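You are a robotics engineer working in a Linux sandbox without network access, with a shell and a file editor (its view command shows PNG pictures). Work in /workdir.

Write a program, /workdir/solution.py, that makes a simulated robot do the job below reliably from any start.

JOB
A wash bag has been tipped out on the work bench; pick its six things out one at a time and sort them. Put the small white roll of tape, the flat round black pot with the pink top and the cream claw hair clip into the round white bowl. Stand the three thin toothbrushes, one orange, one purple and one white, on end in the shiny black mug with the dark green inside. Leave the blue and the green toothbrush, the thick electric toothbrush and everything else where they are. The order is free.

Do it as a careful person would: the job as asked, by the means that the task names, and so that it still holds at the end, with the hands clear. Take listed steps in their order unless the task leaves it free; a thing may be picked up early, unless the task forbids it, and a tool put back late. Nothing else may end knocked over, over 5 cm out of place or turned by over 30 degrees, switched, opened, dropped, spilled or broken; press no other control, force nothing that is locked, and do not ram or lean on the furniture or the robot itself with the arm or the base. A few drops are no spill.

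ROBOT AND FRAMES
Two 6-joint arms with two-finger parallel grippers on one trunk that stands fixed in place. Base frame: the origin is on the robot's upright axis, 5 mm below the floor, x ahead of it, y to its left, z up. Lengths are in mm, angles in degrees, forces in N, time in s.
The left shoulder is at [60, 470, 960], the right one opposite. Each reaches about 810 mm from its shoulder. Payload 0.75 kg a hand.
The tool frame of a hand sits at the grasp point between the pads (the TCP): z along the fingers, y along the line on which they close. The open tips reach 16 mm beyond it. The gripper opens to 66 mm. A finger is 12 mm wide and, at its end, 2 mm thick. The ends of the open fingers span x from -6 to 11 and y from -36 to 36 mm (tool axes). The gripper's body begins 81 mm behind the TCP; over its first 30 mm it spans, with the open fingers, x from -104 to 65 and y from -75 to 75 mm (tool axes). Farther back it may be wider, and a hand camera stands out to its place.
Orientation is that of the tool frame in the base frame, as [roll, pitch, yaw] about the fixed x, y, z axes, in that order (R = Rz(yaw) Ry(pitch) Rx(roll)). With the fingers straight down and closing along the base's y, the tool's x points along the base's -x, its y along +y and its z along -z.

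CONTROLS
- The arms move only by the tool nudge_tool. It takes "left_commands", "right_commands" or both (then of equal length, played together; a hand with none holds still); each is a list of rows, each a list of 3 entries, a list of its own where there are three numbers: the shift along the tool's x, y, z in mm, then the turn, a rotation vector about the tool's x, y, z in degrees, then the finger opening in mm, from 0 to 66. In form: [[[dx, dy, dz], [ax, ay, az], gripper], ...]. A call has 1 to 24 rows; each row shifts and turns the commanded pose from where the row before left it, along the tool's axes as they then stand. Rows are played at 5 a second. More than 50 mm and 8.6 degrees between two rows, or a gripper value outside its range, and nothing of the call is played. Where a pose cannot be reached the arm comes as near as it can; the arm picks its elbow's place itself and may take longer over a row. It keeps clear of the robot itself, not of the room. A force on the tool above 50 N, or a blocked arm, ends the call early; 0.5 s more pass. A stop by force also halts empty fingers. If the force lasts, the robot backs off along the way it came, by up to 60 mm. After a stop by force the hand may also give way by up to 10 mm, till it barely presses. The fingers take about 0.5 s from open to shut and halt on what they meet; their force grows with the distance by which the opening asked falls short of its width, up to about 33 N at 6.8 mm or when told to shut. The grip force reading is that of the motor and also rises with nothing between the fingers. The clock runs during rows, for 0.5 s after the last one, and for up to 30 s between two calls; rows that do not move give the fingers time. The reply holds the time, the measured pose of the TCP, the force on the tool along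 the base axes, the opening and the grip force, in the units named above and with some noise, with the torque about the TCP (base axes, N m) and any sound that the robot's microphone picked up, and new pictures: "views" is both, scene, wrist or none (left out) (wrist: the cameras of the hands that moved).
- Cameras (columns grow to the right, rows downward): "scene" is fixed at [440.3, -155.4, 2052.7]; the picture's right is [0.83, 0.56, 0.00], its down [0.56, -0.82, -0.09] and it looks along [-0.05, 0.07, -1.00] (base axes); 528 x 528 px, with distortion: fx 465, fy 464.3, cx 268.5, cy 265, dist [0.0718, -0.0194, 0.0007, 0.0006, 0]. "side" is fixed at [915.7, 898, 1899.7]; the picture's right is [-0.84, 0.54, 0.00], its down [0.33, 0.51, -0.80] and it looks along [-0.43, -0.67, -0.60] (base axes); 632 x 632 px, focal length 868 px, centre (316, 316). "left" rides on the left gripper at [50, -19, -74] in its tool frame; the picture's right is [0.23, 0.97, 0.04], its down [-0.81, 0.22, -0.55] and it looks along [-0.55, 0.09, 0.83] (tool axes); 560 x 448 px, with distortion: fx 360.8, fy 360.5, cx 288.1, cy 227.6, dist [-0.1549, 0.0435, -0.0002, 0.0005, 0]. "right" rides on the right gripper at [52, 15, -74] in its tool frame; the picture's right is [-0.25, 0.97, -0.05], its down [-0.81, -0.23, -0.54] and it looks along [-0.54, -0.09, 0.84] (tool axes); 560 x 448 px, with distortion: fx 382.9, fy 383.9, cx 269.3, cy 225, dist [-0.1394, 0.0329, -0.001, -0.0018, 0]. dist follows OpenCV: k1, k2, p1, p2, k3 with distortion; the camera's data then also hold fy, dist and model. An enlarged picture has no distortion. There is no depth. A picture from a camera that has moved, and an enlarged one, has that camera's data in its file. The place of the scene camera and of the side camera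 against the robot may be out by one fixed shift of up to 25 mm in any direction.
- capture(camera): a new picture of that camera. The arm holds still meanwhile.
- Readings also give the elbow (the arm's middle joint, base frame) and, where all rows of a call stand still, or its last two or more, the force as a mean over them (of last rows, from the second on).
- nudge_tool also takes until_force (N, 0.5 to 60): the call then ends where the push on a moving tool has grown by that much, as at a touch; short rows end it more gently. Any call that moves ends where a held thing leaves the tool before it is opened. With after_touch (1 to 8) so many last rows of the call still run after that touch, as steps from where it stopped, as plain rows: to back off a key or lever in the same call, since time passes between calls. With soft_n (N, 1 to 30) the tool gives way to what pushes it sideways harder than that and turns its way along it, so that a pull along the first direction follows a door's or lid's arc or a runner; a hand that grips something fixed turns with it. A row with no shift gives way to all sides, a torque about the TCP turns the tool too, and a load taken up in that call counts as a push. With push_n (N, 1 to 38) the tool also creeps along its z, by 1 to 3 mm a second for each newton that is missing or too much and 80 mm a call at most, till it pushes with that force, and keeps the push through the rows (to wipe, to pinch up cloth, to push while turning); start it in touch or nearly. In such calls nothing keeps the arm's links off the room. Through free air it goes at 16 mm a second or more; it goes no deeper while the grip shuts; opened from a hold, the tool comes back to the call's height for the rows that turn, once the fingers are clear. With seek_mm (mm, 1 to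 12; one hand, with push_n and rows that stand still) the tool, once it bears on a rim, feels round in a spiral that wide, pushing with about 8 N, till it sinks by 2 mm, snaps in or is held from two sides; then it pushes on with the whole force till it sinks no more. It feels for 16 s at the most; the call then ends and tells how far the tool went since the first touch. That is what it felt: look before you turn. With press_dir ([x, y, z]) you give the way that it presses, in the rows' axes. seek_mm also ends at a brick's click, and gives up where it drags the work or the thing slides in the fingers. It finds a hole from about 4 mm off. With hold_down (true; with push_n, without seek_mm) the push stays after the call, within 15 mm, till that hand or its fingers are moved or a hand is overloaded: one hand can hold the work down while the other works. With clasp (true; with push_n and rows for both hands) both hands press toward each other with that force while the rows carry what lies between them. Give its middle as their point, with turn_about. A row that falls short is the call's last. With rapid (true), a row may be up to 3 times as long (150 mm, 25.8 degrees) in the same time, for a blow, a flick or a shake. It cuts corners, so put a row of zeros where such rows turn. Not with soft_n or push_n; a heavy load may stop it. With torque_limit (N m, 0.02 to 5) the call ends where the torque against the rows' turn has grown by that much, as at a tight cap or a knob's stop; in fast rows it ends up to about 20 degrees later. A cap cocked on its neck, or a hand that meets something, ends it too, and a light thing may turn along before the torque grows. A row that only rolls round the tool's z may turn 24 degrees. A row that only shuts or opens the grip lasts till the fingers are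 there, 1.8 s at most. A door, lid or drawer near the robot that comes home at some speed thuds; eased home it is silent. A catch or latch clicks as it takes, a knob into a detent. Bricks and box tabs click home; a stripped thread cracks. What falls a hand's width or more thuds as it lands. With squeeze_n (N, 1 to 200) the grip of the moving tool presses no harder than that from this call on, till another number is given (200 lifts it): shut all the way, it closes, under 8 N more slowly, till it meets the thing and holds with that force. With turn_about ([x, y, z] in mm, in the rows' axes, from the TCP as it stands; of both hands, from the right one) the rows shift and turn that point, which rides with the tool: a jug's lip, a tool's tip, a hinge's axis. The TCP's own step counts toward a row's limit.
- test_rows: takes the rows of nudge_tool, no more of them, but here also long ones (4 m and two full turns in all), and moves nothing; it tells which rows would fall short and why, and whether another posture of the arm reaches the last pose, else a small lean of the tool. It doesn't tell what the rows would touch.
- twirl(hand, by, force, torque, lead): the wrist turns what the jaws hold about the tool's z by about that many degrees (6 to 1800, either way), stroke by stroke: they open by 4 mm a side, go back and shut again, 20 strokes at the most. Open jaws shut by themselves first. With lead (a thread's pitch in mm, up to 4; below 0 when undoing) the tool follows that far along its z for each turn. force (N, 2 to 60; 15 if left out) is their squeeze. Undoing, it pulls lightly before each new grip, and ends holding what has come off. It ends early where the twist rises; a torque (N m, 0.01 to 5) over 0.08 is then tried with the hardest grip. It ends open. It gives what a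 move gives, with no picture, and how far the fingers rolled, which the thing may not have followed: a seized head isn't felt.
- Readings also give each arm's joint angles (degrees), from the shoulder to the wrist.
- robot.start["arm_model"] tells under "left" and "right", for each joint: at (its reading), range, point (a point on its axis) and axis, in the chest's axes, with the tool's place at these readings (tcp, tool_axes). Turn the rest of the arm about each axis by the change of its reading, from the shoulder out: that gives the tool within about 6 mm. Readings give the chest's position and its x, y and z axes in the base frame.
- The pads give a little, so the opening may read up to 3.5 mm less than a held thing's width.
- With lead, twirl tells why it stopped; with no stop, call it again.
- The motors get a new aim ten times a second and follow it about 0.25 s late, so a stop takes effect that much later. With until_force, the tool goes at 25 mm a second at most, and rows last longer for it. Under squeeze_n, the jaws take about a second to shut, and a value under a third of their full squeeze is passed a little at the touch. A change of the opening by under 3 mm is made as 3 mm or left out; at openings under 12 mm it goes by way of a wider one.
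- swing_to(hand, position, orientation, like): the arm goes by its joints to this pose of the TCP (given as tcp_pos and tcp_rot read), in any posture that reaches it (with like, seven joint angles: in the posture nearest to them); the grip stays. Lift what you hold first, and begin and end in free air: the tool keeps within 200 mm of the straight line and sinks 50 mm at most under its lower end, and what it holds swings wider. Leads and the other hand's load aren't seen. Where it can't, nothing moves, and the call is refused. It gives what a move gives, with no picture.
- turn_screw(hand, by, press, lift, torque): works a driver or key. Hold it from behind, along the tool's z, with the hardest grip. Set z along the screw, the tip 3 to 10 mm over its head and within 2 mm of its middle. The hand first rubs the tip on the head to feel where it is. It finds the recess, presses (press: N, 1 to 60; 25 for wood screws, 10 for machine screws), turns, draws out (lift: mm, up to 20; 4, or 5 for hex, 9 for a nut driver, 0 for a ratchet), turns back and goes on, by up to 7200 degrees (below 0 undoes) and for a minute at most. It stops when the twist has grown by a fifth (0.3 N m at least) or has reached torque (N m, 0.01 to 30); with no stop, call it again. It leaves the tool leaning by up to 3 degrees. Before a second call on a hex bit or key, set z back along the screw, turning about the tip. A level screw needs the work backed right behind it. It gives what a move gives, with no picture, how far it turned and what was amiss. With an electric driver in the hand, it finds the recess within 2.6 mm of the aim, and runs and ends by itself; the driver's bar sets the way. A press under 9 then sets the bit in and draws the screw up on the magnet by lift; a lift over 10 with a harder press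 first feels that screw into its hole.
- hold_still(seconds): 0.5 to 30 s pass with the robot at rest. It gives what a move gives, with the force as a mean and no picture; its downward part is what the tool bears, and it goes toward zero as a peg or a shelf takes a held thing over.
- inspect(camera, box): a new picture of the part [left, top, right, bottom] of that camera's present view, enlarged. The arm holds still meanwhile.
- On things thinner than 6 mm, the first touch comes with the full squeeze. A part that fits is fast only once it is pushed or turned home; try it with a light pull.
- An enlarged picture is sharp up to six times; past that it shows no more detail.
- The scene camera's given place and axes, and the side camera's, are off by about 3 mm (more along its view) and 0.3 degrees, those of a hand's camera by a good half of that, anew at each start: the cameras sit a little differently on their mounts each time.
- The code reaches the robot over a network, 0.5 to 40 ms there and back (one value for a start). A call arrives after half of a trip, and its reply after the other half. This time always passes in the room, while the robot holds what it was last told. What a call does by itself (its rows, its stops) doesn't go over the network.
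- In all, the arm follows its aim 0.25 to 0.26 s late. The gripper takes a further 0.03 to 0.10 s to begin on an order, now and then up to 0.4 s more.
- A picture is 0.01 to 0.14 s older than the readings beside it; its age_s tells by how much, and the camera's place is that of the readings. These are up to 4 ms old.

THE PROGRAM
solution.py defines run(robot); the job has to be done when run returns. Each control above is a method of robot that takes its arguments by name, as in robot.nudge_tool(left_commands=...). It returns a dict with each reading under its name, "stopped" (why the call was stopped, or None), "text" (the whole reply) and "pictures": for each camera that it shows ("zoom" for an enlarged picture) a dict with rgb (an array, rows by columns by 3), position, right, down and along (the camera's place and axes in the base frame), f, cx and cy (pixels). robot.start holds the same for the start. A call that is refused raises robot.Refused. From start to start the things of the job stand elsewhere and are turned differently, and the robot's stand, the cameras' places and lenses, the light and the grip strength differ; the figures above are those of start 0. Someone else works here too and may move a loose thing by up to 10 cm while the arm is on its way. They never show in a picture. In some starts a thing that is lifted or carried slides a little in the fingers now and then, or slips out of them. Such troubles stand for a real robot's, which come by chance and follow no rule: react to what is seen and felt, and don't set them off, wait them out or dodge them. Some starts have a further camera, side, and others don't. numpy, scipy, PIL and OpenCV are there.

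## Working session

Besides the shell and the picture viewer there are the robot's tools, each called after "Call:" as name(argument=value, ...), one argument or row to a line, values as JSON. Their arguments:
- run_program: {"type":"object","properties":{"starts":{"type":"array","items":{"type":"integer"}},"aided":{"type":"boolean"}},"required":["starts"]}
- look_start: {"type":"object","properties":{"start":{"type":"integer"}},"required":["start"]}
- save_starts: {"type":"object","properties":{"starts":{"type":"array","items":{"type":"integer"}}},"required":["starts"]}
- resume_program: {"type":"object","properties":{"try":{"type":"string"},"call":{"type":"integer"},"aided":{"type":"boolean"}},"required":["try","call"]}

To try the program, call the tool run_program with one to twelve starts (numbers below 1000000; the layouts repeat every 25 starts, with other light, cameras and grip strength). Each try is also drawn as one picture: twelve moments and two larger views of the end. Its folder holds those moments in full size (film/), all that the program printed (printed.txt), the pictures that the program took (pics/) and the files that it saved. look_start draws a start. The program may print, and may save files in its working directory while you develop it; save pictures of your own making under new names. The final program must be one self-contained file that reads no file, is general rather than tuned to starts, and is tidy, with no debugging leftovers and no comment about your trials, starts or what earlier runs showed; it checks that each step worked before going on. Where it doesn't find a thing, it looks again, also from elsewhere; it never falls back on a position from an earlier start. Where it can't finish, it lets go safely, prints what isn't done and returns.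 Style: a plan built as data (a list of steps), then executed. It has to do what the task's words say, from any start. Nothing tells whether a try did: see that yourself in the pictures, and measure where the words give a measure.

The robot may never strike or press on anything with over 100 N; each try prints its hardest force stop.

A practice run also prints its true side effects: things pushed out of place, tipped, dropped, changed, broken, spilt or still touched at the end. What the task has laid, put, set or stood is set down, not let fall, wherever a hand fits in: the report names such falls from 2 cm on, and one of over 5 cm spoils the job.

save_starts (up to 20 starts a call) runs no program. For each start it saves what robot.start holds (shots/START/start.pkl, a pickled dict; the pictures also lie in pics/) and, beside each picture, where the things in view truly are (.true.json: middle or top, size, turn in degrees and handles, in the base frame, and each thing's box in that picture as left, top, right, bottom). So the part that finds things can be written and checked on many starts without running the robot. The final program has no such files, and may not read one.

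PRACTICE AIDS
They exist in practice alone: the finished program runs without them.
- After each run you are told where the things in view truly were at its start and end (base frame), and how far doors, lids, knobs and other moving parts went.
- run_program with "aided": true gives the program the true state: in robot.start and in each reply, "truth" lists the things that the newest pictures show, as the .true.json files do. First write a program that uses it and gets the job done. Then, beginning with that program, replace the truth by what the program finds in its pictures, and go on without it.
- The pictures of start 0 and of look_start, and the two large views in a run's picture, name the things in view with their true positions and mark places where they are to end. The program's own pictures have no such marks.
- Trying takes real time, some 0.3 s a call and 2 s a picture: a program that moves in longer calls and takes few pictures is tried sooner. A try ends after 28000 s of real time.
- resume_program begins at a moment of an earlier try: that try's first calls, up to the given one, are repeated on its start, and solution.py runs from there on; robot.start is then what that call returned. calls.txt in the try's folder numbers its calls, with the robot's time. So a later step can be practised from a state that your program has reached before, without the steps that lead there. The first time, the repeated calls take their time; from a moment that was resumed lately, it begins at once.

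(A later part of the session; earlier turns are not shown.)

```bash
cd /workdir && sed -n 1,520p solution.py
```

```text
"""Sorts the things of a wash bag: tape, pot and hair clip into the bowl, three toothbrushes into the mug.

The scene camera finds the things by their colours and outlines. Each hand finds its own true place by
matching the bench's wood grain, and checks a thing or a container from close by before it goes down.
A thing that no arm can bring straight to its container is first laid on free wood within reach.
A step of the PLAN counts as done once a fresh view shows its thing in the container.
"""
from dataclasses import astuple, dataclass, replace
from functools import cached_property

import cv2
import numpy as np
from scipy.ndimage import binary_fill_holes, map_coordinates, maximum
from scipy.optimize import least_squares, minimize
from scipy.spatial.transform import Rotation

# ------------------------------------------------------------------ geometry
# Poses are 4x4 matrices in mm; most helpers also take stacks of them.

X, Y, Z = np.eye(3)


def pose(position=(0, 0, 0), rotation=np.eye(3)):
    position, rotation = np.asarray(position, float), np.asarray(rotation, float)
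    out = np.zeros(np.broadcast_shapes(position.shape[:-1], rotation.shape[:-2]) + (4, 4))
    out[..., :3, :3], out[..., :3, 3], out[..., 3, 3] = rotation, position, 1
    return out


def turn(axis, degrees):
    """Pure rotation(s) about a unit axis."""
    angle, cross = np.radians(degrees)[..., None, None], np.cross(np.eye(3), axis)
    return pose(rotation=np.eye(3) + np.sin(angle) * cross + (1 - np.cos(angle)) * (cross @ cross))


def apply(frame, points):
    return points @ np.swapaxes(frame[..., :3, :3], -1, -2) + frame[..., None, :3, 3]


def difference(new, old):
    """Shift (mm) and rotation vector (rad) from one pose to another, in base axes."""
    rotation = Rotation.from_matrix(new[..., :3, :3] @ np.swapaxes(old[..., :3, :3], -1, -2))
    return np.concatenate([new[..., :3, 3] - old[..., :3, 3], rotation.as_rotvec()], axis=-1)


def displaced(frame, change):
    return pose(frame[:3, 3] + change[:3], Rotation.from_rotvec(change[3:]).as_matrix() @ frame[:3, :3])


def combinations(*values):
    """Every combination of the given values, as one flat array per argument."""
    return [grid.ravel() for grid in np.meshgrid(*values, indexing='ij')]


def ramp(value, zero, one):
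    return np.clip((value - zero) / (one - zero), 0, 1)


def climb(score, steps):
    """The offsets near zero at which a score is highest, searched with the given first steps."""
    simplex = np.vstack([np.zeros(len(steps)), np.eye(len(steps))])
    options = {'initial_simplex': simplex, 'xatol': 0.05, 'fatol': np.inf, 'maxfev': 300}
    return minimize(lambda x: -score(x * steps), simplex[0], method='Nelder-Mead', options=options).x * steps


def circle(radius, z=0.0, count=48):
    angle = np.linspace(0, 2 * np.pi, count, endpoint=False)
    return np.c_[radius * np.cos(angle), radius * np.sin(angle), np.full(count, z)]


# ---------------------------------------------------------------- kinematics
# Joints (degrees): waist, shoulder, elbow, forearm roll, wrist pitch, wrist roll.

SHOULDERS = {'left': np.array([60.0, 470, 960]), 'right': np.array([60.0, -470, 960])}
UPPER_ARM, FOREARM, HAND, UPPER_ARM_BEND = 305.85, 300.0, 199.7, 11.23
PAD = np.array([2.4, 0, 12])  # where the fingertips pinch, in the tool frame
JOINT_AXES = (Z, Y, Y, Z, Y, Z)
LINK_LENGTHS = (0, UPPER_ARM, FOREARM, 0, HAND, 0)
JOINT_LOW = np.array([-100, -60, 38, -120, 15, -168])
JOINT_HIGH = np.array([100, 66, 160, 120, 118, 168])


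def forward(shoulder, joints, links=6):
    """The frame at the far end of so many links; that of all six is the tool's."""
    angles = np.asarray(joints, float) + [0, UPPER_ARM_BEND, -UPPER_ARM_BEND, 0, 0, 0]
    frame = pose(shoulder)
    for i in range(links):
        frame = frame @ turn(JOINT_AXES[i], angles[..., i]) @ pose(LINK_LENGTHS[i] * Z)
    return frame


def inverse(shoulder, tool):
    """Joints for tool pose(s), elbow up and wrist bent forward; NaN where out of reach."""
    wrist = tool[..., :3, 3] - HAND * tool[..., :3, 2] - shoulder
    span = np.linalg.norm(wrist, axis=-1)
    with np.errstate(invalid='ignore'):
        rise = np.arccos((UPPER_ARM ** 2 + span ** 2 - FOREARM ** 2) / (2 * UPPER_ARM * span))
        fold = np.arccos((span ** 2 - UPPER_ARM ** 2 - FOREARM ** 2) / (2 * UPPER_ARM * FOREARM))
    waist = np.degrees(np.arctan2(wrist[..., 1], wrist[..., 0]))
    lean = np.degrees(np.arctan2(np.hypot(wrist[..., 0], wrist[..., 1]), wrist[..., 2]) - rise)
    forearm = turn(Z, waist) @ turn(Y, np.nan_to_num(lean + np.degrees(fold)))
    rest = np.swapaxes(forearm, -1, -2) @ tool
    return np.stack([waist, lean - UPPER_ARM_BEND, np.degrees(fold) + UPPER_ARM_BEND,
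                     np.degrees(np.arctan2(rest[..., 1, 2], rest[..., 0, 2])),
                     np.degrees(np.arccos(np.clip(rest[..., 2, 2], -1, 1))),
                     np.degrees(np.arctan2(rest[..., 2, 1], -rest[..., 2, 0]))], axis=-1)


def shifted(joints, shift, point=PAD):
    """Joints that shift a point of the tool frame.

    The elbow sticks and would make the shoulder reverse, so it stays nearly still and the tool is
    allowed to nod a little instead.
    """
    def frame(angles):
        return forward(np.zeros(3), angles) @ pose(point)

    target = pose(shift) @ frame(joints)
    weights = np.array([1, 1, 1, 5, 5, 5])
    reluctance = np.diag([0.003, 0.003, 0.5, 0.003, 0.003, 0.003])
    result = np.array(joints, float)
    for _ in range(5):
        slope = 100 * difference(frame(result + np.eye(6) / 100), frame(result)) * weights
        miss = np.r_[difference(target, frame(result)) * weights, reluctance @ (joints - result)]
        result += np.linalg.lstsq(np.vstack([slope.T, reluctance]), miss, rcond=None)[0]
    return result


# ------------------------------------------------------------------- cameras

WORK_AREA = ((190, -660), (790, 540))
EDGE_RANGE = (200, 420)
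LEVEL_RANGE = (800, 940)


@dataclass
class Picture:
    """A picture with its lens data and its camera's pose (x right, y down, z along the view)."""
    data: dict
    frame: np.ndarray
    hidden: np.ndarray = None

    @classmethod
    def of(cls, data):
        axes = Rotation.from_matrix(np.array([data['right'], data['down'], data['along']]).T)
        return cls(data, pose(data['position'], axes.as_matrix()))

    @property
    def eye(self):
        return self.frame[:3, 3]

    @property
    def logs(self):
        return np.log(self.data['rgb'] + 8.0)

    @property
    def seen(self):
        return self.hidden == 0

    def project(self, points):
        local = (points - self.eye).astype(np.float32) @ self.frame[:3, :3].astype(np.float32)
        depth = np.maximum(local[..., 2], 1)
        x, y = local[..., 0] / depth, local[..., 1] / depth
        r2 = np.minimum(x * x + y * y, 1.8)
        if self.data.get('dist') is not None:
            k1, k2, p1, p2, k3 = map(float, self.data['dist'])
            gain = 1 + r2 * (k1 + r2 * (k2 + r2 * k3))
            x, y = (x * gain + 2 * p1 * x * y + p2 * (r2 + 2 * x * x),
                    y * gain + 2 * p2 * x * y + p1 * (r2 + 2 * y * y))
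        pixels = np.stack([self.data['cx'] - 0.5 + self.data['f'] * x,
                           self.data['cy'] - 0.5 + self.data.get('fy', self.data['f']) * y], axis=-1)
        return pixels.astype(np.float32)

    def cells(self, points):
        """Fractional row and column at which points in space appear."""
        return self.project(points)[..., ::-1]

    def colours_at(self, points):
        """Colours at a 2-D array of points, and which of the points are in view."""
        pixels, rgb = self.project(points), self.data['rgb']
        column, row = pixels[..., 0], pixels[..., 1]
        seen = (column >= 0) & (row >= 0) & (column <= rgb.shape[1] - 1) & (row <= rgb.shape[0] - 1)
        if self.hidden is not None:
            seen &= cv2.remap(self.hidden, pixels, None, cv2.INTER_NEAREST) == 0
        return cv2.remap(rgb, pixels, None, cv2.INTER_LINEAR, borderMode=cv2.BORDER_REPLICATE), seen


def blur(image, sigma):
    """Gaussian blur; wide ones are done on a shrunken copy."""
    image = np.asarray(image, np.float32)
    shrink = int(sigma // 3)
    if shrink < 2:
        return cv2.GaussianBlur(image, (0, 0), sigma)
    small = cv2.resize(image, None, fx=1 / shrink, fy=1 / shrink, interpolation=cv2.INTER_AREA)
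    return cv2.resize(cv2.GaussianBlur(small, (0, 0), sigma / shrink), image.shape[1::-1])


def local_mean(image, mask, sigma):
    """Blur that takes in the masked cells only; it fades to zero far from them."""
    weight = mask.astype(np.float32).reshape(mask.shape + (1,) * (image.ndim - 2))
    return blur(image * weight, sigma) / np.maximum(blur(mask, sigma).reshape(weight.shape), 0.02)


def round_kernel(radius):
    return cv2.getStructuringElement(cv2.MORPH_ELLIPSE, (2 * radius + 1,) * 2)


def ridges(layer, radius):
    """By how much those parts of a layer that are narrower than a disc stand above their surroundings."""
    return cv2.morphologyEx(layer, cv2.MORPH_TOPHAT, round_kernel(radius))


def shrunk(mask, cells):
    return cv2.erode(mask.astype(np.uint8), round_kernel(cells)) > 0


def grown(mask, cells):
    return ~shrunk(~mask, cells)


def paint(canvas, corners, value):
    """Fill the convex hull of some (row, column) points."""
    hull = cv2.convexHull(np.round(corners.reshape(-1, 2)[:, ::-1].clip(-2000, 3000) * 16).astype(np.int32))
    cv2.fillConvexPoly(canvas, hull, value, shift=4)


class TopView:
    """Pictures from one eye laid flat on the bench top: rows run along x, columns along y."""

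    def __init__(self, pictures, level, area, cell=1.0):
        self.eye, self.level, self.cell = pictures[0].eye, level, cell
        self.corner = np.array(area[0], float)
        x, y = np.meshgrid(*(np.arange(low, high, cell) for low, high in zip(*area)), indexing='ij')
        self.points = np.stack([x, y, np.full(x.shape, level)], axis=-1)
        self.logs = np.zeros(self.points.shape, np.float32)
        self.seen = np.zeros(x.shape, bool)
        for picture in pictures:
            colours, seen = picture.colours_at(self.points)
            logs = np.log(colours.astype(np.float32) + 8)
            shared = seen & self.seen
            if shared.sum() > 100:
                logs += np.median((self.logs - logs)[shared], axis=0)
            np.copyto(self.logs, logs, where=seen[..., None])
            self.seen |= seen

    def cells(self, points):
        """Fractional row and column at which points in space appear."""
        stretch = (self.eye[2] - self.level) / np.maximum(self.eye[2] - points[..., 2:], 1)
        return (self.eye[:2] + (points[..., :2] - self.eye[:2]) * stretch - self.corner) / self.cell

    def point(self, cell, height):
        """The point at a height above the bench that appears at a cell."""
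        flat = self.corner + np.asarray(cell) * self.cell
        return np.r_[flat + (self.eye[:2] - flat) * height / (self.eye[2] - self.level), self.level + height]

    def sample(self, layer, points):
        """A layer's values where the points appear; zero outside the view."""
        return map_coordinates(layer, np.moveaxis(self.cells(points), -1, 0), np.float32, order=1)

    def grain(self, wood, size=1):
        """The wood's pattern at a scale of some cells, with the light and the contrast evened out."""
        light = self.logs.mean(axis=-1)
        band = (local_mean(light, wood, 0.9 * size) - local_mean(light, wood, 3.5 * size)) * wood
        return band / np.sqrt(local_mean(band ** 2, wood, 10 * size) + 0.004 ** 2)


class BenchView(TopView):
    """A top view in which the bench, its bare wood and the colours of the things are told apart.

    Colours are taken relative to the wood nearby, which cancels the light's tint and strength.
    """

    def __init__(self, pictures, level, bench=None):
        super().__init__(pictures, level, WORK_AREA)
        logs = local_mean(self.logs, self.seen, 0.7)
        rough = blur(np.abs(logs - local_mean(logs, self.seen, 2)).max(axis=-1) * self.seen, 1.5)
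        tone = logs @ np.array([[1, -1, 0], [0, 1, -1], [1 / 3] * 3], np.float32).T
        likely = self.seen & (self.points[..., 0] > EDGE_RANGE[1]) & (np.abs(self.points[..., 1]) < 500)
        smooth = self.seen & (rough < 0.015 + 2.5 * np.median(rough[likely]))
        tone -= np.median(tone[likely][::7], axis=0)
        self.bench = self.beyond_edge(ramp(self.unlike_wood(tone), 2.0, 1.0)) if bench is None else bench
        for tolerance, reach in ((1.4, 60), (1.0, 25)):
            wood = smooth & self.bench & (self.unlike_wood(tone) < tolerance)
            tone -= local_mean(tone, shrunk(wood, 2), reach)
        self.wood = smooth & self.bench & (self.unlike_wood(tone) < 1.2)
        red, yellow, light = np.moveaxis(tone, -1, 0)
        warmth, hue = 0.55 * red + 0.83 * yellow, 0.83 * red - 0.55 * yellow
        self.colours = {
            'white': ramp(warmth, -0.08, -0.24) * ramp(warmth, -0.85, -0.65) * ramp(np.abs(hue), 0.3, 0.18)
            * ramp(light, -0.3, 0.0),
            'bristle': ramp(red, -0.05, -0.17) * ramp(yellow, -0.05, -0.2),
            'cream': ramp(red, -0.02, -0.11) * ramp(yellow, 0.15, 0.0) * ramp(warmth, -0.6, -0.4)
            * ramp(light, -0.3, 0.0),
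            'orange': ramp(red, 0.03, 0.14) * ramp(yellow, 0.08, 0.28) * ramp(light, -0.9, -0.6),
            'purple': ramp(yellow, -0.15, -0.5) * ramp(hue, 0.1, 0.3) * ramp(red, 0.6, 0.4),
            'pink': ramp(red, 0.35, 0.7) * ramp(yellow, -0.15, -0.4),
            'yellow': ramp(yellow, 0.1, 0.25) * ramp(red, -0.35, -0.2),
            'dark': ramp(light, -0.4, -0.9) * ramp(warmth, 0.1, -0.05) * ramp(np.abs(yellow + 0.2), 0.6, 0.4),
            'hollow': ramp(ridges(-light, 14), 0.06, 0.2) * ramp(red, -0.5, -0.35),
        }
        self.colours['pale orange'] = np.maximum(self.colours['orange'], self.sheen(tone))
        handles = np.maximum(self.colours['orange'], self.colours['purple'])
        self.ground = np.maximum((self.unlike_wood(tone) < 1.5) | ~self.bench, handles)
        self.grains = {cell: self.grain(self.wood, cell) for cell in (1, 2)}

    @staticmethod
    def unlike_wood(tone):
        """About one at the limit of what grain and shadows do to the wood's tone."""
        spread = np.array([[0.5, 0.87, 0], [0.87, -0.5, 0], [0, 0, 1]]) / [[0.14], [0.065], [0.75]]
        return np.linalg.norm(tone @ spread.T.astype(np.float32), axis=-1)

    @staticmethod
    def sheen(tone):
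        """Strips with the wood's hue but more red light than on either side: orange plastic in a lamp's glare."""
        red, yellow, light = np.moveaxis(tone, -1, 0)
        red_light = light + (2 * red + yellow) / 3
        return ramp(ridges(red_light, 10), 0.05, 0.12) * ramp(red_light, 0.0, 0.06) * ramp(yellow, -0.18, -0.08)

    def bare(self, points):
        """The share of some points that appear on bare wood."""
        return self.sample(self.wood.astype(np.float32), points).mean()

    def beyond_edge(self, woody):
        """The cells beyond the straight line that best parts the floor from the wood."""
        woody, inner = blur(woody, 3), shrunk(self.seen, 8)
        step = np.gradient(woody, axis=0) * inner
        offset, slope = combinations(np.arange(*EDGE_RANGE, 2), np.arange(-0.35, 0.35, 0.005))
        y = np.arange(-600, 600, 20)
        lines = np.stack(np.broadcast_arrays(offset[:, None] + slope[:, None] * y, y, self.level), axis=-1)
        best = self.sample(step, lines).sum(axis=1).argmax()
        return self.points[..., 0] > offset[best] + slope[best] * self.points[..., 1]


# -------------------------------------------------------------------- things

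@dataclass(frozen=True)
class Hold:
    """Where a thing may be pinched, in its own frame."""
    x: float
    tip: float  # least height of any part of the fingers
    width: float
    play: float  # on each side, as the fingers come down
    cost: float = 0.0
    pad: float = 0.0  # least height of the point that pinches
    skew: float = 0.0  # degrees by which the closing fingers turn the thing


@dataclass(frozen=True)
class Shape:
    """A thing lying on one of its faces, with the origin in the middle of its underside.

    The pieces are (colour, corners); each is convex and spans two outlines with equally many corners.
    Round shapes have no yaws to tell apart.
    """
    pieces: list
    holds: tuple = ()
    yaws: range = ()


def drum(lower, upper):
    """A round piece between two (radius, height) rings."""
    count = max(48, int(2.5 * upper[0]))
    return np.array([circle(*lower, count), circle(*upper, count)])


def disc(radius, height):
    return drum((0, height), (radius, height))


def bar(*ends):
    """A piece along x between two (x, half width, bottom, top) sections."""
    return np.array([[[x, y, z] for y in np.linspace(-half, half, 5) for z in (low, high)]
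                     for x, half, low, high in ends])


def rib(x, half, *ends):
    """A 4 mm thick strip across x between two (y, z) points."""
    along = np.subtract(*ends)
    across = 2 * np.array([0, along[1], -along[0]]) / np.linalg.norm(along)
    return np.array([[np.r_[x + dx, end] + side * across for dx in (-half, 0, half) for side in (-1, 1)]
                     for end in ends])


def tipped(pieces, axis, degrees):
    """The same pieces rolled onto another face."""
    corners = apply(turn(axis, degrees), np.vstack([piece.reshape(-1, 3) for _, piece in pieces]))
    frame = pose(-corners.min(axis=0) - np.ptp(corners, axis=0) * (0.5, 0.5, 0)) @ turn(axis, degrees)
    return [(colour, apply(frame, piece)) for colour, piece in pieces]


def pot_shapes():
    body, holds = [('dark', disc(27.5, 0)), ('dark', drum((27.5, 0), (27.5, 17)))], (Hold(0, 3, 55, 7),)
    return [Shape(body + [(top, disc(22.5, 18.7))], holds) for top in ('pink', None)]


def tape_shapes():
    """One face shows the wide core, the other only a small hole."""
    roll = [('white', drum((21, 0), (20.5, 16.5))), ('white', disc(20.5, 16.5))]
    flat = [Shape(roll + [('hollow', disc(core, 16.5))], (Hold(0, 4, 42, 7), Hold(0, 8, 42, 7, 1))) for core in (10, 3)]
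    return flat + [Shape(tipped(roll, X, 90), (Hold(0, 18, 16.5, 9),), range(0, 180, 15))]


def brush_shape(colour):
    """The head points along x. Holds with little play are for crowded brushes, skew ones for far-off brushes."""
    sections = [(-92, 4, 1, 8), (-39, 7, 0, 9.5), (20, 6, 0, 9), (58, 2.7, 1, 6)]
    head = bar((60, 6, 0, 6), (92, 6, 0, 6)), bar((65, 5, 5, 15), (92, 5, 5, 15))
    pieces = [(colour, bar(*ends)) for ends in zip(sections, sections[1:])] + [('bristle', piece) for piece in head]
    holds = (Hold(-22, 2, 13.5, 6.5, 0.6), Hold(5, 2, 12.5, 6.5, 0.1), Hold(20, 2, 12, 6.5), Hold(32, 2, 10, 6.5, 0.4),
             Hold(-60, 2, 11.5, 4, 3), Hold(20, 2, 12, 3.5, 1.2), Hold(48, 1, 7, 4, 2.5), Hold(-80, 2, 9.5, 4, 5),
             Hold(-75, 2, 10, 7.5, 8, skew=-22), Hold(-75, 2, 10, 7.5, 8, skew=22))
    return Shape(pieces, holds, range(0, 360, 6))


def clip_shapes():
    """Held high on its wings, and over a tooth of each jaw: a fingertip between two teeth would jam."""
    half = [rib(0, 27.5, (1.2, 23.5), (5.8, 23.5)), rib(0, 13.5, (4, 24.5), (12, 38.5))]
    for x in (-21, -5, 11, 27):
        half += [rib(x, 2, (4, 22.5), (17, 14.5)), rib(x, 2, (17, 14.5), (-6.5, 2))]
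    pieces = [('cream', piece * (side, side, 1)) for piece in half for side in (-1, 1)]
    return [Shape(pieces, tuple(Hold(x, 20, 26, 15, pad=33) for x in (-7, 7)), range(0, 180, 15)),
            Shape(tipped(pieces, X, 102), (Hold(0, 6, 40, 8),), range(0, 360, 15)),
            Shape(tipped(pieces, X, 180), tuple(Hold(x, 16, 38, 9) for x in (-8, 8)), range(0, 180, 15)),
            Shape(tipped(pieces, Y, 135), (Hold(-4, 18, 38, 9),), range(0, 360, 15))]


BRUSHES = ('orange toothbrush', 'purple toothbrush', 'white toothbrush')
CONTAINERS = ('bowl', 'mug')
# The first shape of each thing is its usual one.
SHAPES = {
    'bowl': [Shape([('white', drum((46, 0), (75, 61.5)))])],
    'mug': [Shape([(None, drum((39, 0), (46.5, 100))), ('dark', drum((45, 100), (46.5, 100)))])],
    'pot': pot_shapes(),
    'tape': tape_shapes(),
    'orange toothbrush': [brush_shape('orange'), brush_shape('pale orange')],
    'purple toothbrush': [brush_shape('purple')],
    'white toothbrush': [brush_shape('white')],
    'clip': clip_shapes(),
}
SCALE_RANGE = (0.82, 1.22)
FLOOR = 4  # height of the bowl's and the mug's floor


@dataclass
class Thing:
    name: str
    shape: Shape
    frame: np.ndarray
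    scale: float = 1.0

    @property
    def place(self):
        return self.frame[:3, 3]

    @property
    def radius(self):
        return self.scale * max(piece[..., 0].max() for _, piece in self.shape.pieces)

    @property
    def height(self):
        return self.scale * max(piece[..., 2].max() for _, piece in self.shape.pieces)

    @property
    def colours(self):
        return {colour for colour, _ in self.shape.pieces if colour}

    def pieces(self):
        return [(colour, apply(self.frame, piece * self.scale)) for colour, piece in self.shape.pieces]

    def cloud(self, spacing=2):
        """Points along the edges of the pieces."""
        return np.vstack([np.linspace(*piece, int(np.abs(piece[1] - piece[0]).max() / spacing) + 2).reshape(-1, 3)
                          for _, piece in self.pieces()])

    def at(self, frame):
        return replace(self, frame=frame)

    def nudged(self, dx, dy, yaw=0.0, growth=0.0):
        frame = displaced(self.frame, np.array([dx, dy, 0, 0, 0, np.radians(yaw)]))
        return replace(self, frame=frame, scale=float(np.clip(self.scale + growth, *SCALE_RANGE)))


def resting(thing, level, others):
    """A round thing raised and tilted so that it rests as low as it can on a level and the others."""
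    foot = np.r_[thing.place[:2], level]
    support = np.vstack([circle(thing.radius)] + [other.cloud() - foot for other in others])
    support = support[np.hypot(*support[:, :2].T) < thing.radius + 1]
    slopes = np.transpose(combinations(*[np.linspace(-0.4, 0.4, 17)] * 2))
    heights = np.max(support[:, 2] - slopes @ support[:, :2].T, axis=1)
    best = np.argmin(heights + np.linalg.norm(slopes, axis=1))
    return thing.at(displaced(pose(foot), np.r_[heights[best] * Z, slopes[best, 1], -slopes[best, 0], 0]))


def standing(brush, mug, heading, back, aside, gap, spin):
    """Poses of a brush that stands in the mug and leans toward a heading, up to a gap from the rim.

    Its foot is set back and aside from the middle of the floor, and it is spun about itself.
    """
    reach = back + np.sqrt(np.maximum((mug.radius - 8 - gap) ** 2 - np.square(aside), 0))
    lean = np.degrees(np.arctan2(reach, mug.height - FLOOR))
    foot = pose(mug.place + FLOOR * Z) @ turn(Z, heading) @ pose(np.stack([-back, aside, 0 * back], axis=-1))
    return foot @ turn(Y, lean - 90) @ turn(X, spin) @ pose((brush.radius, 0, -4.5))


# ------------------------------------------------------------ finding things

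GOOD_LIKENESS, POOR_LIKENESS = 0.65, 0.4


def silhouette(view, thing, margin=0):
    """Where a thing shows in a view: the first cell of a window, and a mask for each colour."""
    pieces = [(colour, view.cells(piece.reshape(-1, 3))) for colour, piece in thing.pieces()]
    corners = np.vstack([cells for _, cells in pieces]).clip(-200, 1400)
    first = np.floor(corners.min(axis=0)).astype(int) - margin
    canvas = np.zeros(np.ceil(corners.max(axis=0)).astype(int) + margin + 1 - first, np.uint8)
    labels = {}
    for colour, cells in pieces:
        paint(canvas, cells - first, labels.setdefault(colour, len(labels) + 1))
    return first, {colour: canvas == label for colour, label in labels.items()}
```

```bash
cd /workdir && sed -n 520,965p solution.py
```

```text
def window(layer, first, shape):
    """A part of a layer, with zeros where it sticks out."""
    shift = np.float32([[1, 0, -first[1]], [0, 1, -first[0]]])
    return cv2.warpAffine(layer, shift, shape[::-1], flags=cv2.INTER_NEAREST)


def covered(view, things):
    canvas = np.zeros(view.seen.shape, np.uint8)
    for thing in things:
        for _, piece in thing.pieces():
            paint(canvas, view.cells(piece), 1)
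    return canvas > 0


def contrast_kernel(mask):
    """Weights that compare a layer's mean on a mask with its mean just around it."""
    halo = grown(mask, 8) & ~binary_fill_holes(grown(mask, 1))
    return (mask / max(mask.sum(), 1) - halo / max(halo.sum(), 1)).astype(np.float32)


class Finder:
    """Looks for things by their colours, in those cells of a bench view that aren't taken."""

    def __init__(self, view, taken):
        self.view, self.free = view, (view.bench & view.seen & ~taken).astype(np.float32)

    @cached_property
    def edges(self):
        return Edges(self.view)

    def likeness(self, thing):
        """From zero to one: how well a thing's colours show at its pose, and how freely it lies there.

        Any pale patch has the clip's colour, so its toothed outline has to show as well.
        """
        first, masks = silhouette(self.view, thing, margin=15)
        whole = np.any(list(masks.values()), axis=0)
        free = window(self.free, first, whole.shape)
        shares = [np.sum(window(self.view.colours[colour], first, whole.shape) * free * contrast_kernel(mask))
                  / max(free[mask].mean(), 0.7) for colour, mask in masks.items() if colour]
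        if thing.name == 'clip':
            shares.append(ramp(self.edges.support(thing)[0], 0.5, 0.9))
        ground = window(self.view.ground, first, whole.shape)[grown(whole, 14) & ~grown(whole, 6)].mean()
        usual = 1 if thing.shape is SHAPES[thing.name][0] else 0.85 - 0.25 * ramp(abs(thing.scale - 1.02), 0.14, 0.2)
        return usual * np.prod(np.maximum(shares, 0)) ** (1 / len(shares)) * ramp(ground, -0.2, 0.6)

    def cover(self, thing):
        """The area of its own colours that a thing covers, less a toll on all its area."""
        first, masks = silhouette(self.view, thing)
        return sum((window(self.view.colours[colour], first, mask.shape)[mask] - 0.35)
                   @ window(self.free, first, mask.shape)[mask] for colour, mask in masks.items() if colour)

    def fitted(self, thing, scale):
        """The thing shifted, turned and, with no scale given, sized to cover its colours; with its likeness first."""
        thing, steps = replace(thing, scale=scale or thing.scale), np.array([3, 3, 4, 0 if scale else 0.05])
        for _ in range(2):
            thing = thing.nudged(*climb(lambda change: self.cover(thing.nudged(*change)), steps))
        return self.likeness(thing), thing

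    def candidates(self, name, shape, count=4):
        """The likeliest rough poses of a thing anywhere on the bench."""
        def halved(image):
            return cv2.resize(image, None, fx=0.5, fy=0.5, interpolation=cv2.INTER_AREA)

        model = Thing(name, shape, pose(np.r_[self.view.eye[:2], self.view.level]))
        trials = [model.nudged(0, 0, yaw) for yaw in shape.yaws]
        trials = trials or [model.nudged(0, 0, 0, growth) for growth in (-0.1, 0, 0.1)]
        layers = {colour: halved(self.view.colours[colour] * self.free) for colour in model.colours}
        scores = []
        for trial in trials:
            shares = [cv2.filter2D(layers[colour], -1, 4 * halved(contrast_kernel(mask)))
                      for colour, mask in silhouette(self.view, trial, margin=9)[1].items() if colour]
            scores.append(np.prod(np.maximum(shares, 0), axis=0))
        best, which = np.max(scores, axis=0) ** (1 / len(layers)), np.argmax(scores, axis=0)
        for _ in range(count):
            cell = np.unravel_index(best.argmax(), best.shape)
            if best[cell] > 0.2:
                place = self.view.point(np.multiply(cell, 2), model.height)
                yield trials[which[cell]].nudged(*(place - model.place)[:2])
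            cv2.circle(best, (int(cell[1]), int(cell[0])), 12, 0, -1)

    def find(self, name, last, lenient):
        """A thing's likeness and the thing, where it last was or else anywhere; None if nothing is enough like it.

        A lenient search also takes a poor likeness, and a thing that lies on an unusual face or in glare.
        """
        scale = last.scale if last and name in CONTAINERS else None
        if last:
            yaw = np.degrees(np.arctan2(last.frame[1, 0], last.frame[0, 0]))
            score, thing = self.fitted(last.at(pose(np.r_[last.place[:2], self.view.level]) @ turn(Z, yaw)), scale)
            if score > GOOD_LIKENESS:
                return score, thing
        shapes, least = (SHAPES[name], POOR_LIKENESS) if lenient else (SHAPES[name][:1], GOOD_LIKENESS)
        fits = [self.fitted(guess, scale) for shape in shapes for guess in self.candidates(name, shape)]
        return max(fits + [(least, None)], key=lambda fit: fit[0])

    def in_mug(self, brush, mug):
        """A brush as it leans on the mug's rim; its foot is mostly hidden."""
        heading, out, askew = combinations(range(0, 360, 6), (0.7, 0.35), np.radians(range(-60, 61, 12)))
        stances = standing(brush, mug, heading, *(out * mug.radius * [np.cos(askew), np.sin(askew)]), gap=0, spin=0)
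        upper_part = replace(brush, shape=Shape(brush.shape.pieces[1:]))
        return brush.at(max(stances, key=lambda stance: self.cover(upper_part.at(stance))))


def around_mouth(view, layer, container, reach):
    """The part of a view's layer that has a container's mouth in its middle."""
    return window(layer, view.cells(container.place + container.height * Z) - reach, (2 * reach + 1,) * 2)


def has_arrived(thing, views, containers):
    """Whether the newer of two views shows a thing in its container.

    A brush adds the colours of its handle and head to the mug; in the white bowl any change has to do.
    """
    if thing.name in BRUSHES:
        colours = thing.colours - {'bristle'} | {'white'}
        old, new = (around_mouth(view, np.max([view.colours[colour] for colour in colours], axis=0), mug, 70)
                    for view, mug in zip(views, containers))
        return np.sum((new - old) * round_kernel(70)) > 220
    radius = int(1.12 * containers[0].radius) - 15
    old, new = (blur(around_mouth(view, view.logs, bowl, radius), 1) for view, bowl in zip(views, containers))
    new -= np.median((views[1].logs - views[0].logs)[views[0].wood][::9], axis=0)
    nearby = np.ones((7, 7))
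    change = np.maximum(new - cv2.dilate(old, nearby), cv2.erode(old, nearby) - new).max(axis=-1)
    return np.sum((change > 0.12) * round_kernel(radius)) > 600


class Edges:
    """Tells how much of a thing's outline runs along edges in a picture or view, whatever the colours."""

    def __init__(self, picture):
        self.picture, self.seen = picture, shrunk(picture.seen, 3).astype(np.float32)
        self.slopes = [np.ascontiguousarray(slope) for slope in np.gradient(blur(picture.logs, 1.0), axis=(0, 1))]

    def support(self, thing):
        """The share of the visible outline that lies on edges, and the share that is visible."""
        thing = replace(thing, shape=Shape([piece for piece in thing.shape.pieces if piece[0]]))
        first, masks = silhouette(self.picture, thing, margin=4)
        normal = np.gradient(blur(np.any(list(masks.values()), axis=0), 0.8))
        length = np.hypot(*normal)
        on = length > 0.1
        visible = length[on] * window(self.seen, first, on.shape)[on] / (length.sum() + 1)
        across = sum(window(slope, first, on.shape)[on] * (part[on] / length[on])[:, None]
                     for slope, part in zip(self.slopes, normal))
        strength = np.square(across).sum(axis=-1)
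        return (visible @ (strength / (strength + 0.03 ** 2)) + 1e-6) / (visible.sum() + 1e-6), visible.sum()

    def snapped(self, thing, reach):
        """The thing shifted by up to about that reach onto the edges."""
        def score(shift):
            return self.support(thing.nudged(*shift))[0] - 0.1 * np.sum(np.square(shift)) / reach ** 2

        steps = np.arange(-reach, reach + 0.1, 1.5)
        rough = max(np.transpose(combinations(steps, steps)), key=score)
        return thing.nudged(*(rough + climb(lambda change: score(rough + change), np.ones(2))))


# ------------------------------------------------------- where the hands are
# The readings are off by millimetres and degrees, and the scene camera by more. All places are
# therefore kept as the scene camera sees them, and a hand finds itself there by the wood's grain.

# The edges of a fingertip as the hand's camera sees them; y counts from the finger's inner face.
FINGERTIP_OUTLINE = np.array([[-8.3, 1.5, 0], [-2.6, 0, 16], [7.4, 0, 16], [7.4, 1.6, 16], [10.2, 9.6, 0]])
# Sections of a finger: z, lowest x, highest x, inner y, outer y.
FINGER_SECTIONS = np.array([[16, -2.6, 7.4, 0, 1.6], [0, -8.3, 10.2, 1, 9.6], [-33, -22, 17, 3, 25],
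                            [-55, -32, 28, 4, 29]])
ERROR_SPREAD = np.array([0.8, 0.3, 0.3, 2.5, 2, 2, 12, 12, 14])  # six joints, then the shoulder's place
SIGHTING_SPREAD = np.r_[1, 1, 1, np.radians([0.2] * 3)]
GOOD_MATCH = 0.55


def both_fingers(points, opening):
    return np.array([(points + opening / 2 * Y) * (1, side, 1) for side in (-1, 1)])


def mount_error(pictures, opening):
    """How far a hand's camera sits from its given place, from the fingertips in pictures in the tool frame.

    A finger stands out only against something bright, so each counts by the picture that shows it best.
    """
    def contrast(errors, lights, width):
        pixels = pictures[0].project(edges - np.asarray(errors)[..., None, None, None, :])
        along = pixels[..., -1:, :, :, :] - pixels[..., :1, :, :, :]
        outward = along[..., ::-1] * [[[-1, 1]], [[1, -1]]] / np.linalg.norm(along, axis=-1, keepdims=True)
        outside, inside = (np.moveaxis(pixels + reach * outward, -1, 0)[::-1] for reach in (width, -width))
        steps = [map_coordinates(light, outside, order=1) - map_coordinates(light, inside, order=1)
                 for light in lights]
        return np.mean(np.tanh(np.divide(steps, 80)) * (2, 1, 0.3, 2), axis=(-1, -3)).max(axis=0).mean(axis=-1)

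    corners = both_fingers(FINGERTIP_OUTLINE, opening)
    edges = np.linspace(corners[:, :-1], corners[:, 1:], 12)[1:-1]
    soft, sharp = ([blur(picture.data['rgb'].mean(axis=-1), sigma) for picture in pictures] for sigma in (1.5, 0.8))
    trials = np.transpose(combinations(np.arange(-6, 7.0), np.arange(-6, 7.0), np.arange(-10, 11.0)))
    rough = trials[contrast(trials, soft, 3).argmax()]
    return rough + climb(lambda change: contrast(rough + change, sharp, 1.2), np.full(3, 0.7))


def finger_pieces(opening):
    """Points that span each finger, with a margin, in the tool frame."""
    corners = np.array([[[x, y, z] for x in (x0 - 2, x1 + 2) for y in (y0 - 2, y1 + 2)]
                        for z, x0, x1, y0, y1 in FINGER_SECTIONS])
    return list(both_fingers(np.linspace(corners[:-1], corners[1:], 12).reshape(-1, 3), opening))


def masked(picture, tool, pieces):
    """A picture with the pixels marked that some convex pieces of a tool hide."""
    hidden = np.zeros(picture.data['rgb'].shape[:2], np.uint8)
    for piece in pieces:
        paint(hidden, picture.cells(apply(tool, piece)), 1)
    return replace(picture, hidden=hidden)


class GrainMatcher:
    """Finds the pose from which a hand's picture shows the same wood grain as the bench view."""

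    def __init__(self, bench, picture):
        self.bench, self.picture = bench, picture
        points = bench.points[::8, ::8]
        near = np.linalg.norm(points - picture.eye, axis=-1) < 120 + 1.4 * (picture.eye[2] - bench.level)
        points = points[picture.colours_at(points)[1] & near & bench.wood[::8, ::8]][:, :2]
        self.area = (points.min(axis=0) - 16, points.max(axis=0) + 16) if len(points) > 30 else None

    def hand_grain(self, frame, cell):
        view = TopView([replace(self.picture, frame=frame)], self.bench.level, self.area, cell)
        logs = blur(view.logs, 0.8)
        slope = np.hypot(cv2.Sobel(logs, -1, 1, 0), cv2.Sobel(logs, -1, 0, 1)).mean(axis=-1) / 8
        smooth = shrunk(view.seen & (slope < 0.05), 3 - cell)
        return view, view.grain(smooth, 1), smooth

    def bench_grain(self, cell, margin=0):
        first = (self.area[0] - self.bench.corner).astype(int) - margin * cell
        shape = tuple((self.area[1] - self.area[0]).astype(int) + 2 * margin * cell)
        return [np.ascontiguousarray(window(layer, first, shape)[::cell, ::cell])
                for layer in (self.bench.grains[cell], self.bench.wood.astype(np.float32))]

    def slid(self, frame, reach):
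        """The level shift of a pose, within reach, that matches best; with its score."""
        margin = int(reach // 2)
        _, grain, smooth = self.hand_grain(frame, 2)
        wanted, wood = self.bench_grain(2, margin)
        overlap = cv2.matchTemplate(wood, smooth.astype(np.float32), cv2.TM_CCORR)
        scores = cv2.matchTemplate(wanted, grain, cv2.TM_CCORR) / np.sqrt(np.abs(overlap) + 50)
        shift = 2 * (np.array(np.unravel_index(scores.argmax(), scores.shape)) - margin)
        return scores.max(), displaced(frame, np.r_[shift, 0, 0, 0, 0])

    def refined(self, frame, cell, rounds):
        """The pose improved on all six axes by Gauss-Newton steps; with its correlation first."""
        wanted, wood = self.bench_grain(cell)
        for _ in range(rounds):
            view, grain, smooth = self.hand_grain(frame, cell)
            used = shrunk(smooth & (wood > 0), 1)
            if used.sum() * cell ** 2 < 1500:
                return 0.0, frame
            slope = np.stack([g[used] for g in np.gradient((grain + wanted) / 2, cell)], axis=-1)
            rays = view.points[used] - view.eye
            slope = np.c_[slope, -np.sum(slope * rays[:, :2], axis=1) / rays[:, 2]]
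            slope = np.c_[slope, np.cross(rays, slope)]
            miss = (grain - wanted)[used]
            weighted = slope.T / (1 + miss ** 2)
            curvature = weighted @ slope + np.diag([0.01] * 3 + [100] * 3)
            step = 1.6 * np.linalg.solve(curvature, weighted @ miss)
            frame = displaced(frame, step)
            if np.abs(step[:3]).max() < 0.04 * cell:
                break
        return np.corrcoef(grain[used], wanted[used])[0, 1], frame

    def search(self, guesses, reach):
        """The best match near any of the guessed poses."""
        if self.area is None:
            return 0.0, guesses[0]
        starts = sorted((self.slid(guess, reach) for guess in guesses), key=lambda start: -start[0])
        best = max((self.refined(frame, 2, 20) for _, frame in starts[:4]), key=lambda match: match[0])
        best = self.refined(self.slid(best[1], 12)[1], 2, 20)
        return self.refined(best[1], 1, 12)


def calibrate(arms, eye, free_scale):
    """Fit each arm's joint offsets and shoulder shift to its sightings.

    A wrong bench level scales all that the scene camera sees about its eye. With free_scale that
    factor is fitted too, taken out of the sightings and returned.
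    """
    def rescaled(tools, unknowns):
        return pose(eye + (tools[:, :3, 3] - eye) * (1 + unknowns[-1] * scale_spread), tools[:, :3, :3])

    def misses(unknowns):
        parts = [unknowns]
        for arm, errors in zip(arms, unknowns[:-1].reshape(-1, 9) * ERROR_SPREAD):
            joints, tools = map(np.array, zip(*arm.sightings))
            expected = forward(SHOULDERS[arm.side] + errors[6:], joints + errors[:6])
            miss = difference(rescaled(tools, unknowns), expected) / SIGHTING_SPREAD
            parts.append(np.ravel(miss / (1 + np.square(miss).sum(axis=1, keepdims=True) / 12) ** 0.3))
        return np.concatenate(parts)

    arms, scale_spread = [arm for arm in arms if arm.sightings], 0.1 * free_scale
    unknowns = least_squares(misses, np.r_[np.ravel([arm.errors / ERROR_SPREAD for arm in arms]), 0]).x
    for arm, errors in zip(arms, unknowns[:-1].reshape(-1, 9) * ERROR_SPREAD):
        joints, tools = map(np.array, zip(*arm.sightings))
        arm.errors, arm.sightings = errors, list(zip(joints, rescaled(tools, unknowns)))
    return 1 + unknowns[-1] * scale_spread


# ---------------------------------------------------------------------- arms

WIDE_OPEN = 66
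EMPTY_GRIP = 2.5  # shut fingers that read less than this hold nothing
SHOULDER = np.eye(6)[1]
RESTING_LAG, LIFTING_LAG = 0.6, 2.8  # degrees by which the shoulder hangs under its aim
BORNE = 14  # friction alone doesn't keep a hand this far above its aim
MIRROR = {'left': np.array([-1, 1, 1, -1, 1, -1]), 'right': np.ones(6)}
PARKED = np.array([-25.0, -27, 97, 0, 108, 0])
LOOKOUTS = np.array([[42.0, 13, 52, 0, 103, 0], [30, -5, 75, 0, 106, 0], [38, 2, 72, 0, 80, 140],
                     [12, -10, 84, 25, 92, 110]])
# The x, y and z ranges of the rail, the two cameras and the motor housing, in the tool frame.
HAND_BOXES = [((-40, 15), (-75, 75), (-100, -76)), ((42, 65), (-30, 30), (-86, -62)),
              ((-112, -62), (-22, 22), (-123, -98)), ((-25, 25), (-25, 25), (-210, -190))]
# The forearm's edges, in the frame at its far end; x points down.
FOREARM_POINTS = np.transpose(combinations((-30, 30), (-32, 32), range(-300, 26, 25)))


class Trouble(Exception):
    """Something did not go as planned; the bench has to be looked at anew."""


class Arm:
    """One arm, moved in joint space. Joints are as the motors read them, poses as they truly are."""

    def __init__(self, robot, side):
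        self.robot, self.side = robot, side
        self.parked, self.lookouts = PARKED * MIRROR[side], LOOKOUTS * MIRROR[side]
        self.errors, self.sightings, self.mount = np.zeros(9), [], None
        self.take_in(robot.start)
        self.aim, self.grip = self.joints, WIDE_OPEN

    def take_in(self, reply):
        rotation = Rotation.from_euler('xyz', reply[f'{self.side}_tcp_rot'], degrees=True)
        self.reading = pose(reply[f'{self.side}_tcp_pos'], rotation.as_matrix())
        self.joints = inverse(SHOULDERS[self.side], self.reading)
        self.opening, self.grip_force = reply[f'{self.side}_opening'], reply[f'{self.side}_gripper_force']

    def tool_at(self, joints):
        return forward(SHOULDERS[self.side] + self.errors[6:], joints + self.errors[:6])

    def forearm_at(self, joints):
        return forward(SHOULDERS[self.side] + self.errors[6:], joints + self.errors[:6], links=3)

    def joints_for(self, tool):
        return inverse(SHOULDERS[self.side] + self.errors[6:], tool) - self.errors[:6]

    @property
    def tool(self):
        return self.tool_at(self.joints)

    def play(self, rows, **options):
        try:
            reply = self.robot.nudge_tool(**{f'{self.side}_commands': rows}, **options)
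        except self.robot.Refused as refusal:
            raise Trouble(f'a move of the {self.side} arm was refused: {refusal}') from refusal
        self.take_in(reply)
        if reply['stopped'] or 'out of reach' in reply['text']:
            self.aim = self.joints
            raise Trouble(reply['stopped'] or f'the {self.side} arm fell short')
        return reply

    def still_rows(self, count):
        return [[[0, 0, 0], [0, 0, 0], float(self.grip)]] * count

    def follow(self, waypoints, pace=1.0):
        """Go through joint waypoints; a pace of one is as fast as rows may be."""
        path = [self.aim]
        for waypoint in waypoints:
            tools = forward(np.zeros(3), np.linspace(path[-1], waypoint, 21))
            rates = 20 * np.linalg.norm(difference(tools[1:], tools[:-1]).reshape(-1, 2, 3), axis=-1)
            path.extend(np.linspace(path[-1], waypoint, int(np.max(rates / (45, np.radians(8.3))) / pace) + 2)[1:])
        tools = forward(np.zeros(3), np.array(path))
        steps = difference(np.linalg.inv(tools[:-1]) @ tools[1:], pose())
        rows = [[step[:3].tolist(), np.degrees(step[3:]).tolist(), float(self.grip)] for step in steps]
        for first in range(0, len(rows), 24):
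            self.play(rows[first:first + 24])
            self.aim = path[min(first + 24, len(rows))]

    def miss(self, tool, point=PAD):
        """The shift that would bring a point of the hand to where a tool pose has it."""
        return (tool - self.tool)[:3] @ np.r_[point, 1]

    def creep(self, tool, above=0.0, tolerance=1.5, rounds=1, point=PAD):
        """Bring a point to where a tool pose has it, or above, against the joints' sag and friction.

        The tolerance holds along the line on which the fingers close; across it is twice as wide.
        """
        for _ in range(rounds):
            shift = self.miss(tool, point) + above * Z
            if np.linalg.norm(shift @ tool[:3, :3] / (2, 1, 2)) > tolerance:
                self.follow([shifted(self.aim, shift, point)], pace=0.35)

    def lower(self, tool, heights, point):
        """Go down through some heights to a tool pose, but no farther once something bears the hand."""
        for height, tolerance in [(height, 1.5) for height in heights] + [(0, 1.5), (0, 3.5)]:
            if self.tool[2, 3] < self.tool_at(self.aim)[2, 3] + BORNE:
                self.creep(tool, height, tolerance, point=point)

    def relax(self):
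        """Aim at where the hand is, so that it no longer presses on anything."""
        self.follow([self.joints - RESTING_LAG * SHOULDER])

    def lift(self, shift):
        """Shift the hand away from the work. The shoulder takes the weight first, or the hand would dip."""
        taut = self.joints - LIFTING_LAG * SHOULDER
        self.follow([taut, shifted(taut, shift)], pace=0.33)

    def set_grip(self, opening, **options):
        self.grip = min(opening, WIDE_OPEN)
        self.play(self.still_rows(2), **options)

    def snapshot(self):
        """A picture of the hand's camera, posed in the tool frame."""
        picture = Picture.of(self.play(self.still_rows(1), views='wrist')['pictures'][self.side])
        return replace(picture, frame=np.linalg.inv(self.reading) @ picture.frame)

    def posed(self, snapshot, joints):
        """A snapshot posed where it was taken, with the fingers masked out."""
        return masked(Picture(snapshot.data, self.tool_at(joints) @ self.mount), self.tool_at(joints),
                      finger_pieces(self.opening))

    def masked_out(self, picture):
        """Another camera's picture with this hand and its forearm masked out."""
        rail, front, back, motor = (np.transpose(combinations(*box)) for box in HAND_BOXES)
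        stem = motor + 110 * Z
        wrist = np.vstack([motor, stem]) * (1.5, 1.5, 1)
        forearm = apply(np.linalg.inv(self.tool) @ self.forearm_at(self.joints), FOREARM_POINTS)
        pieces = [rail, np.vstack([front, stem]), np.vstack([back, stem]), wrist, forearm]
        return masked(picture, self.tool, finger_pieces(self.opening) + pieces)

    def sight(self, match, joints, leeway=np.inf):
        """Keep a grain match as a sighting of the tool, if it is good and near enough to what was expected."""
        tool = match[1] @ np.linalg.inv(self.mount)
        surprise = np.linalg.norm(difference(tool, self.tool_at(joints)) / SIGHTING_SPREAD)
        kept = match[0] > GOOD_MATCH and surprise < leeway
        if kept:
            self.sightings.append((joints, tool))
        return kept


# ----------------------------------------------------------------- obstacles
```

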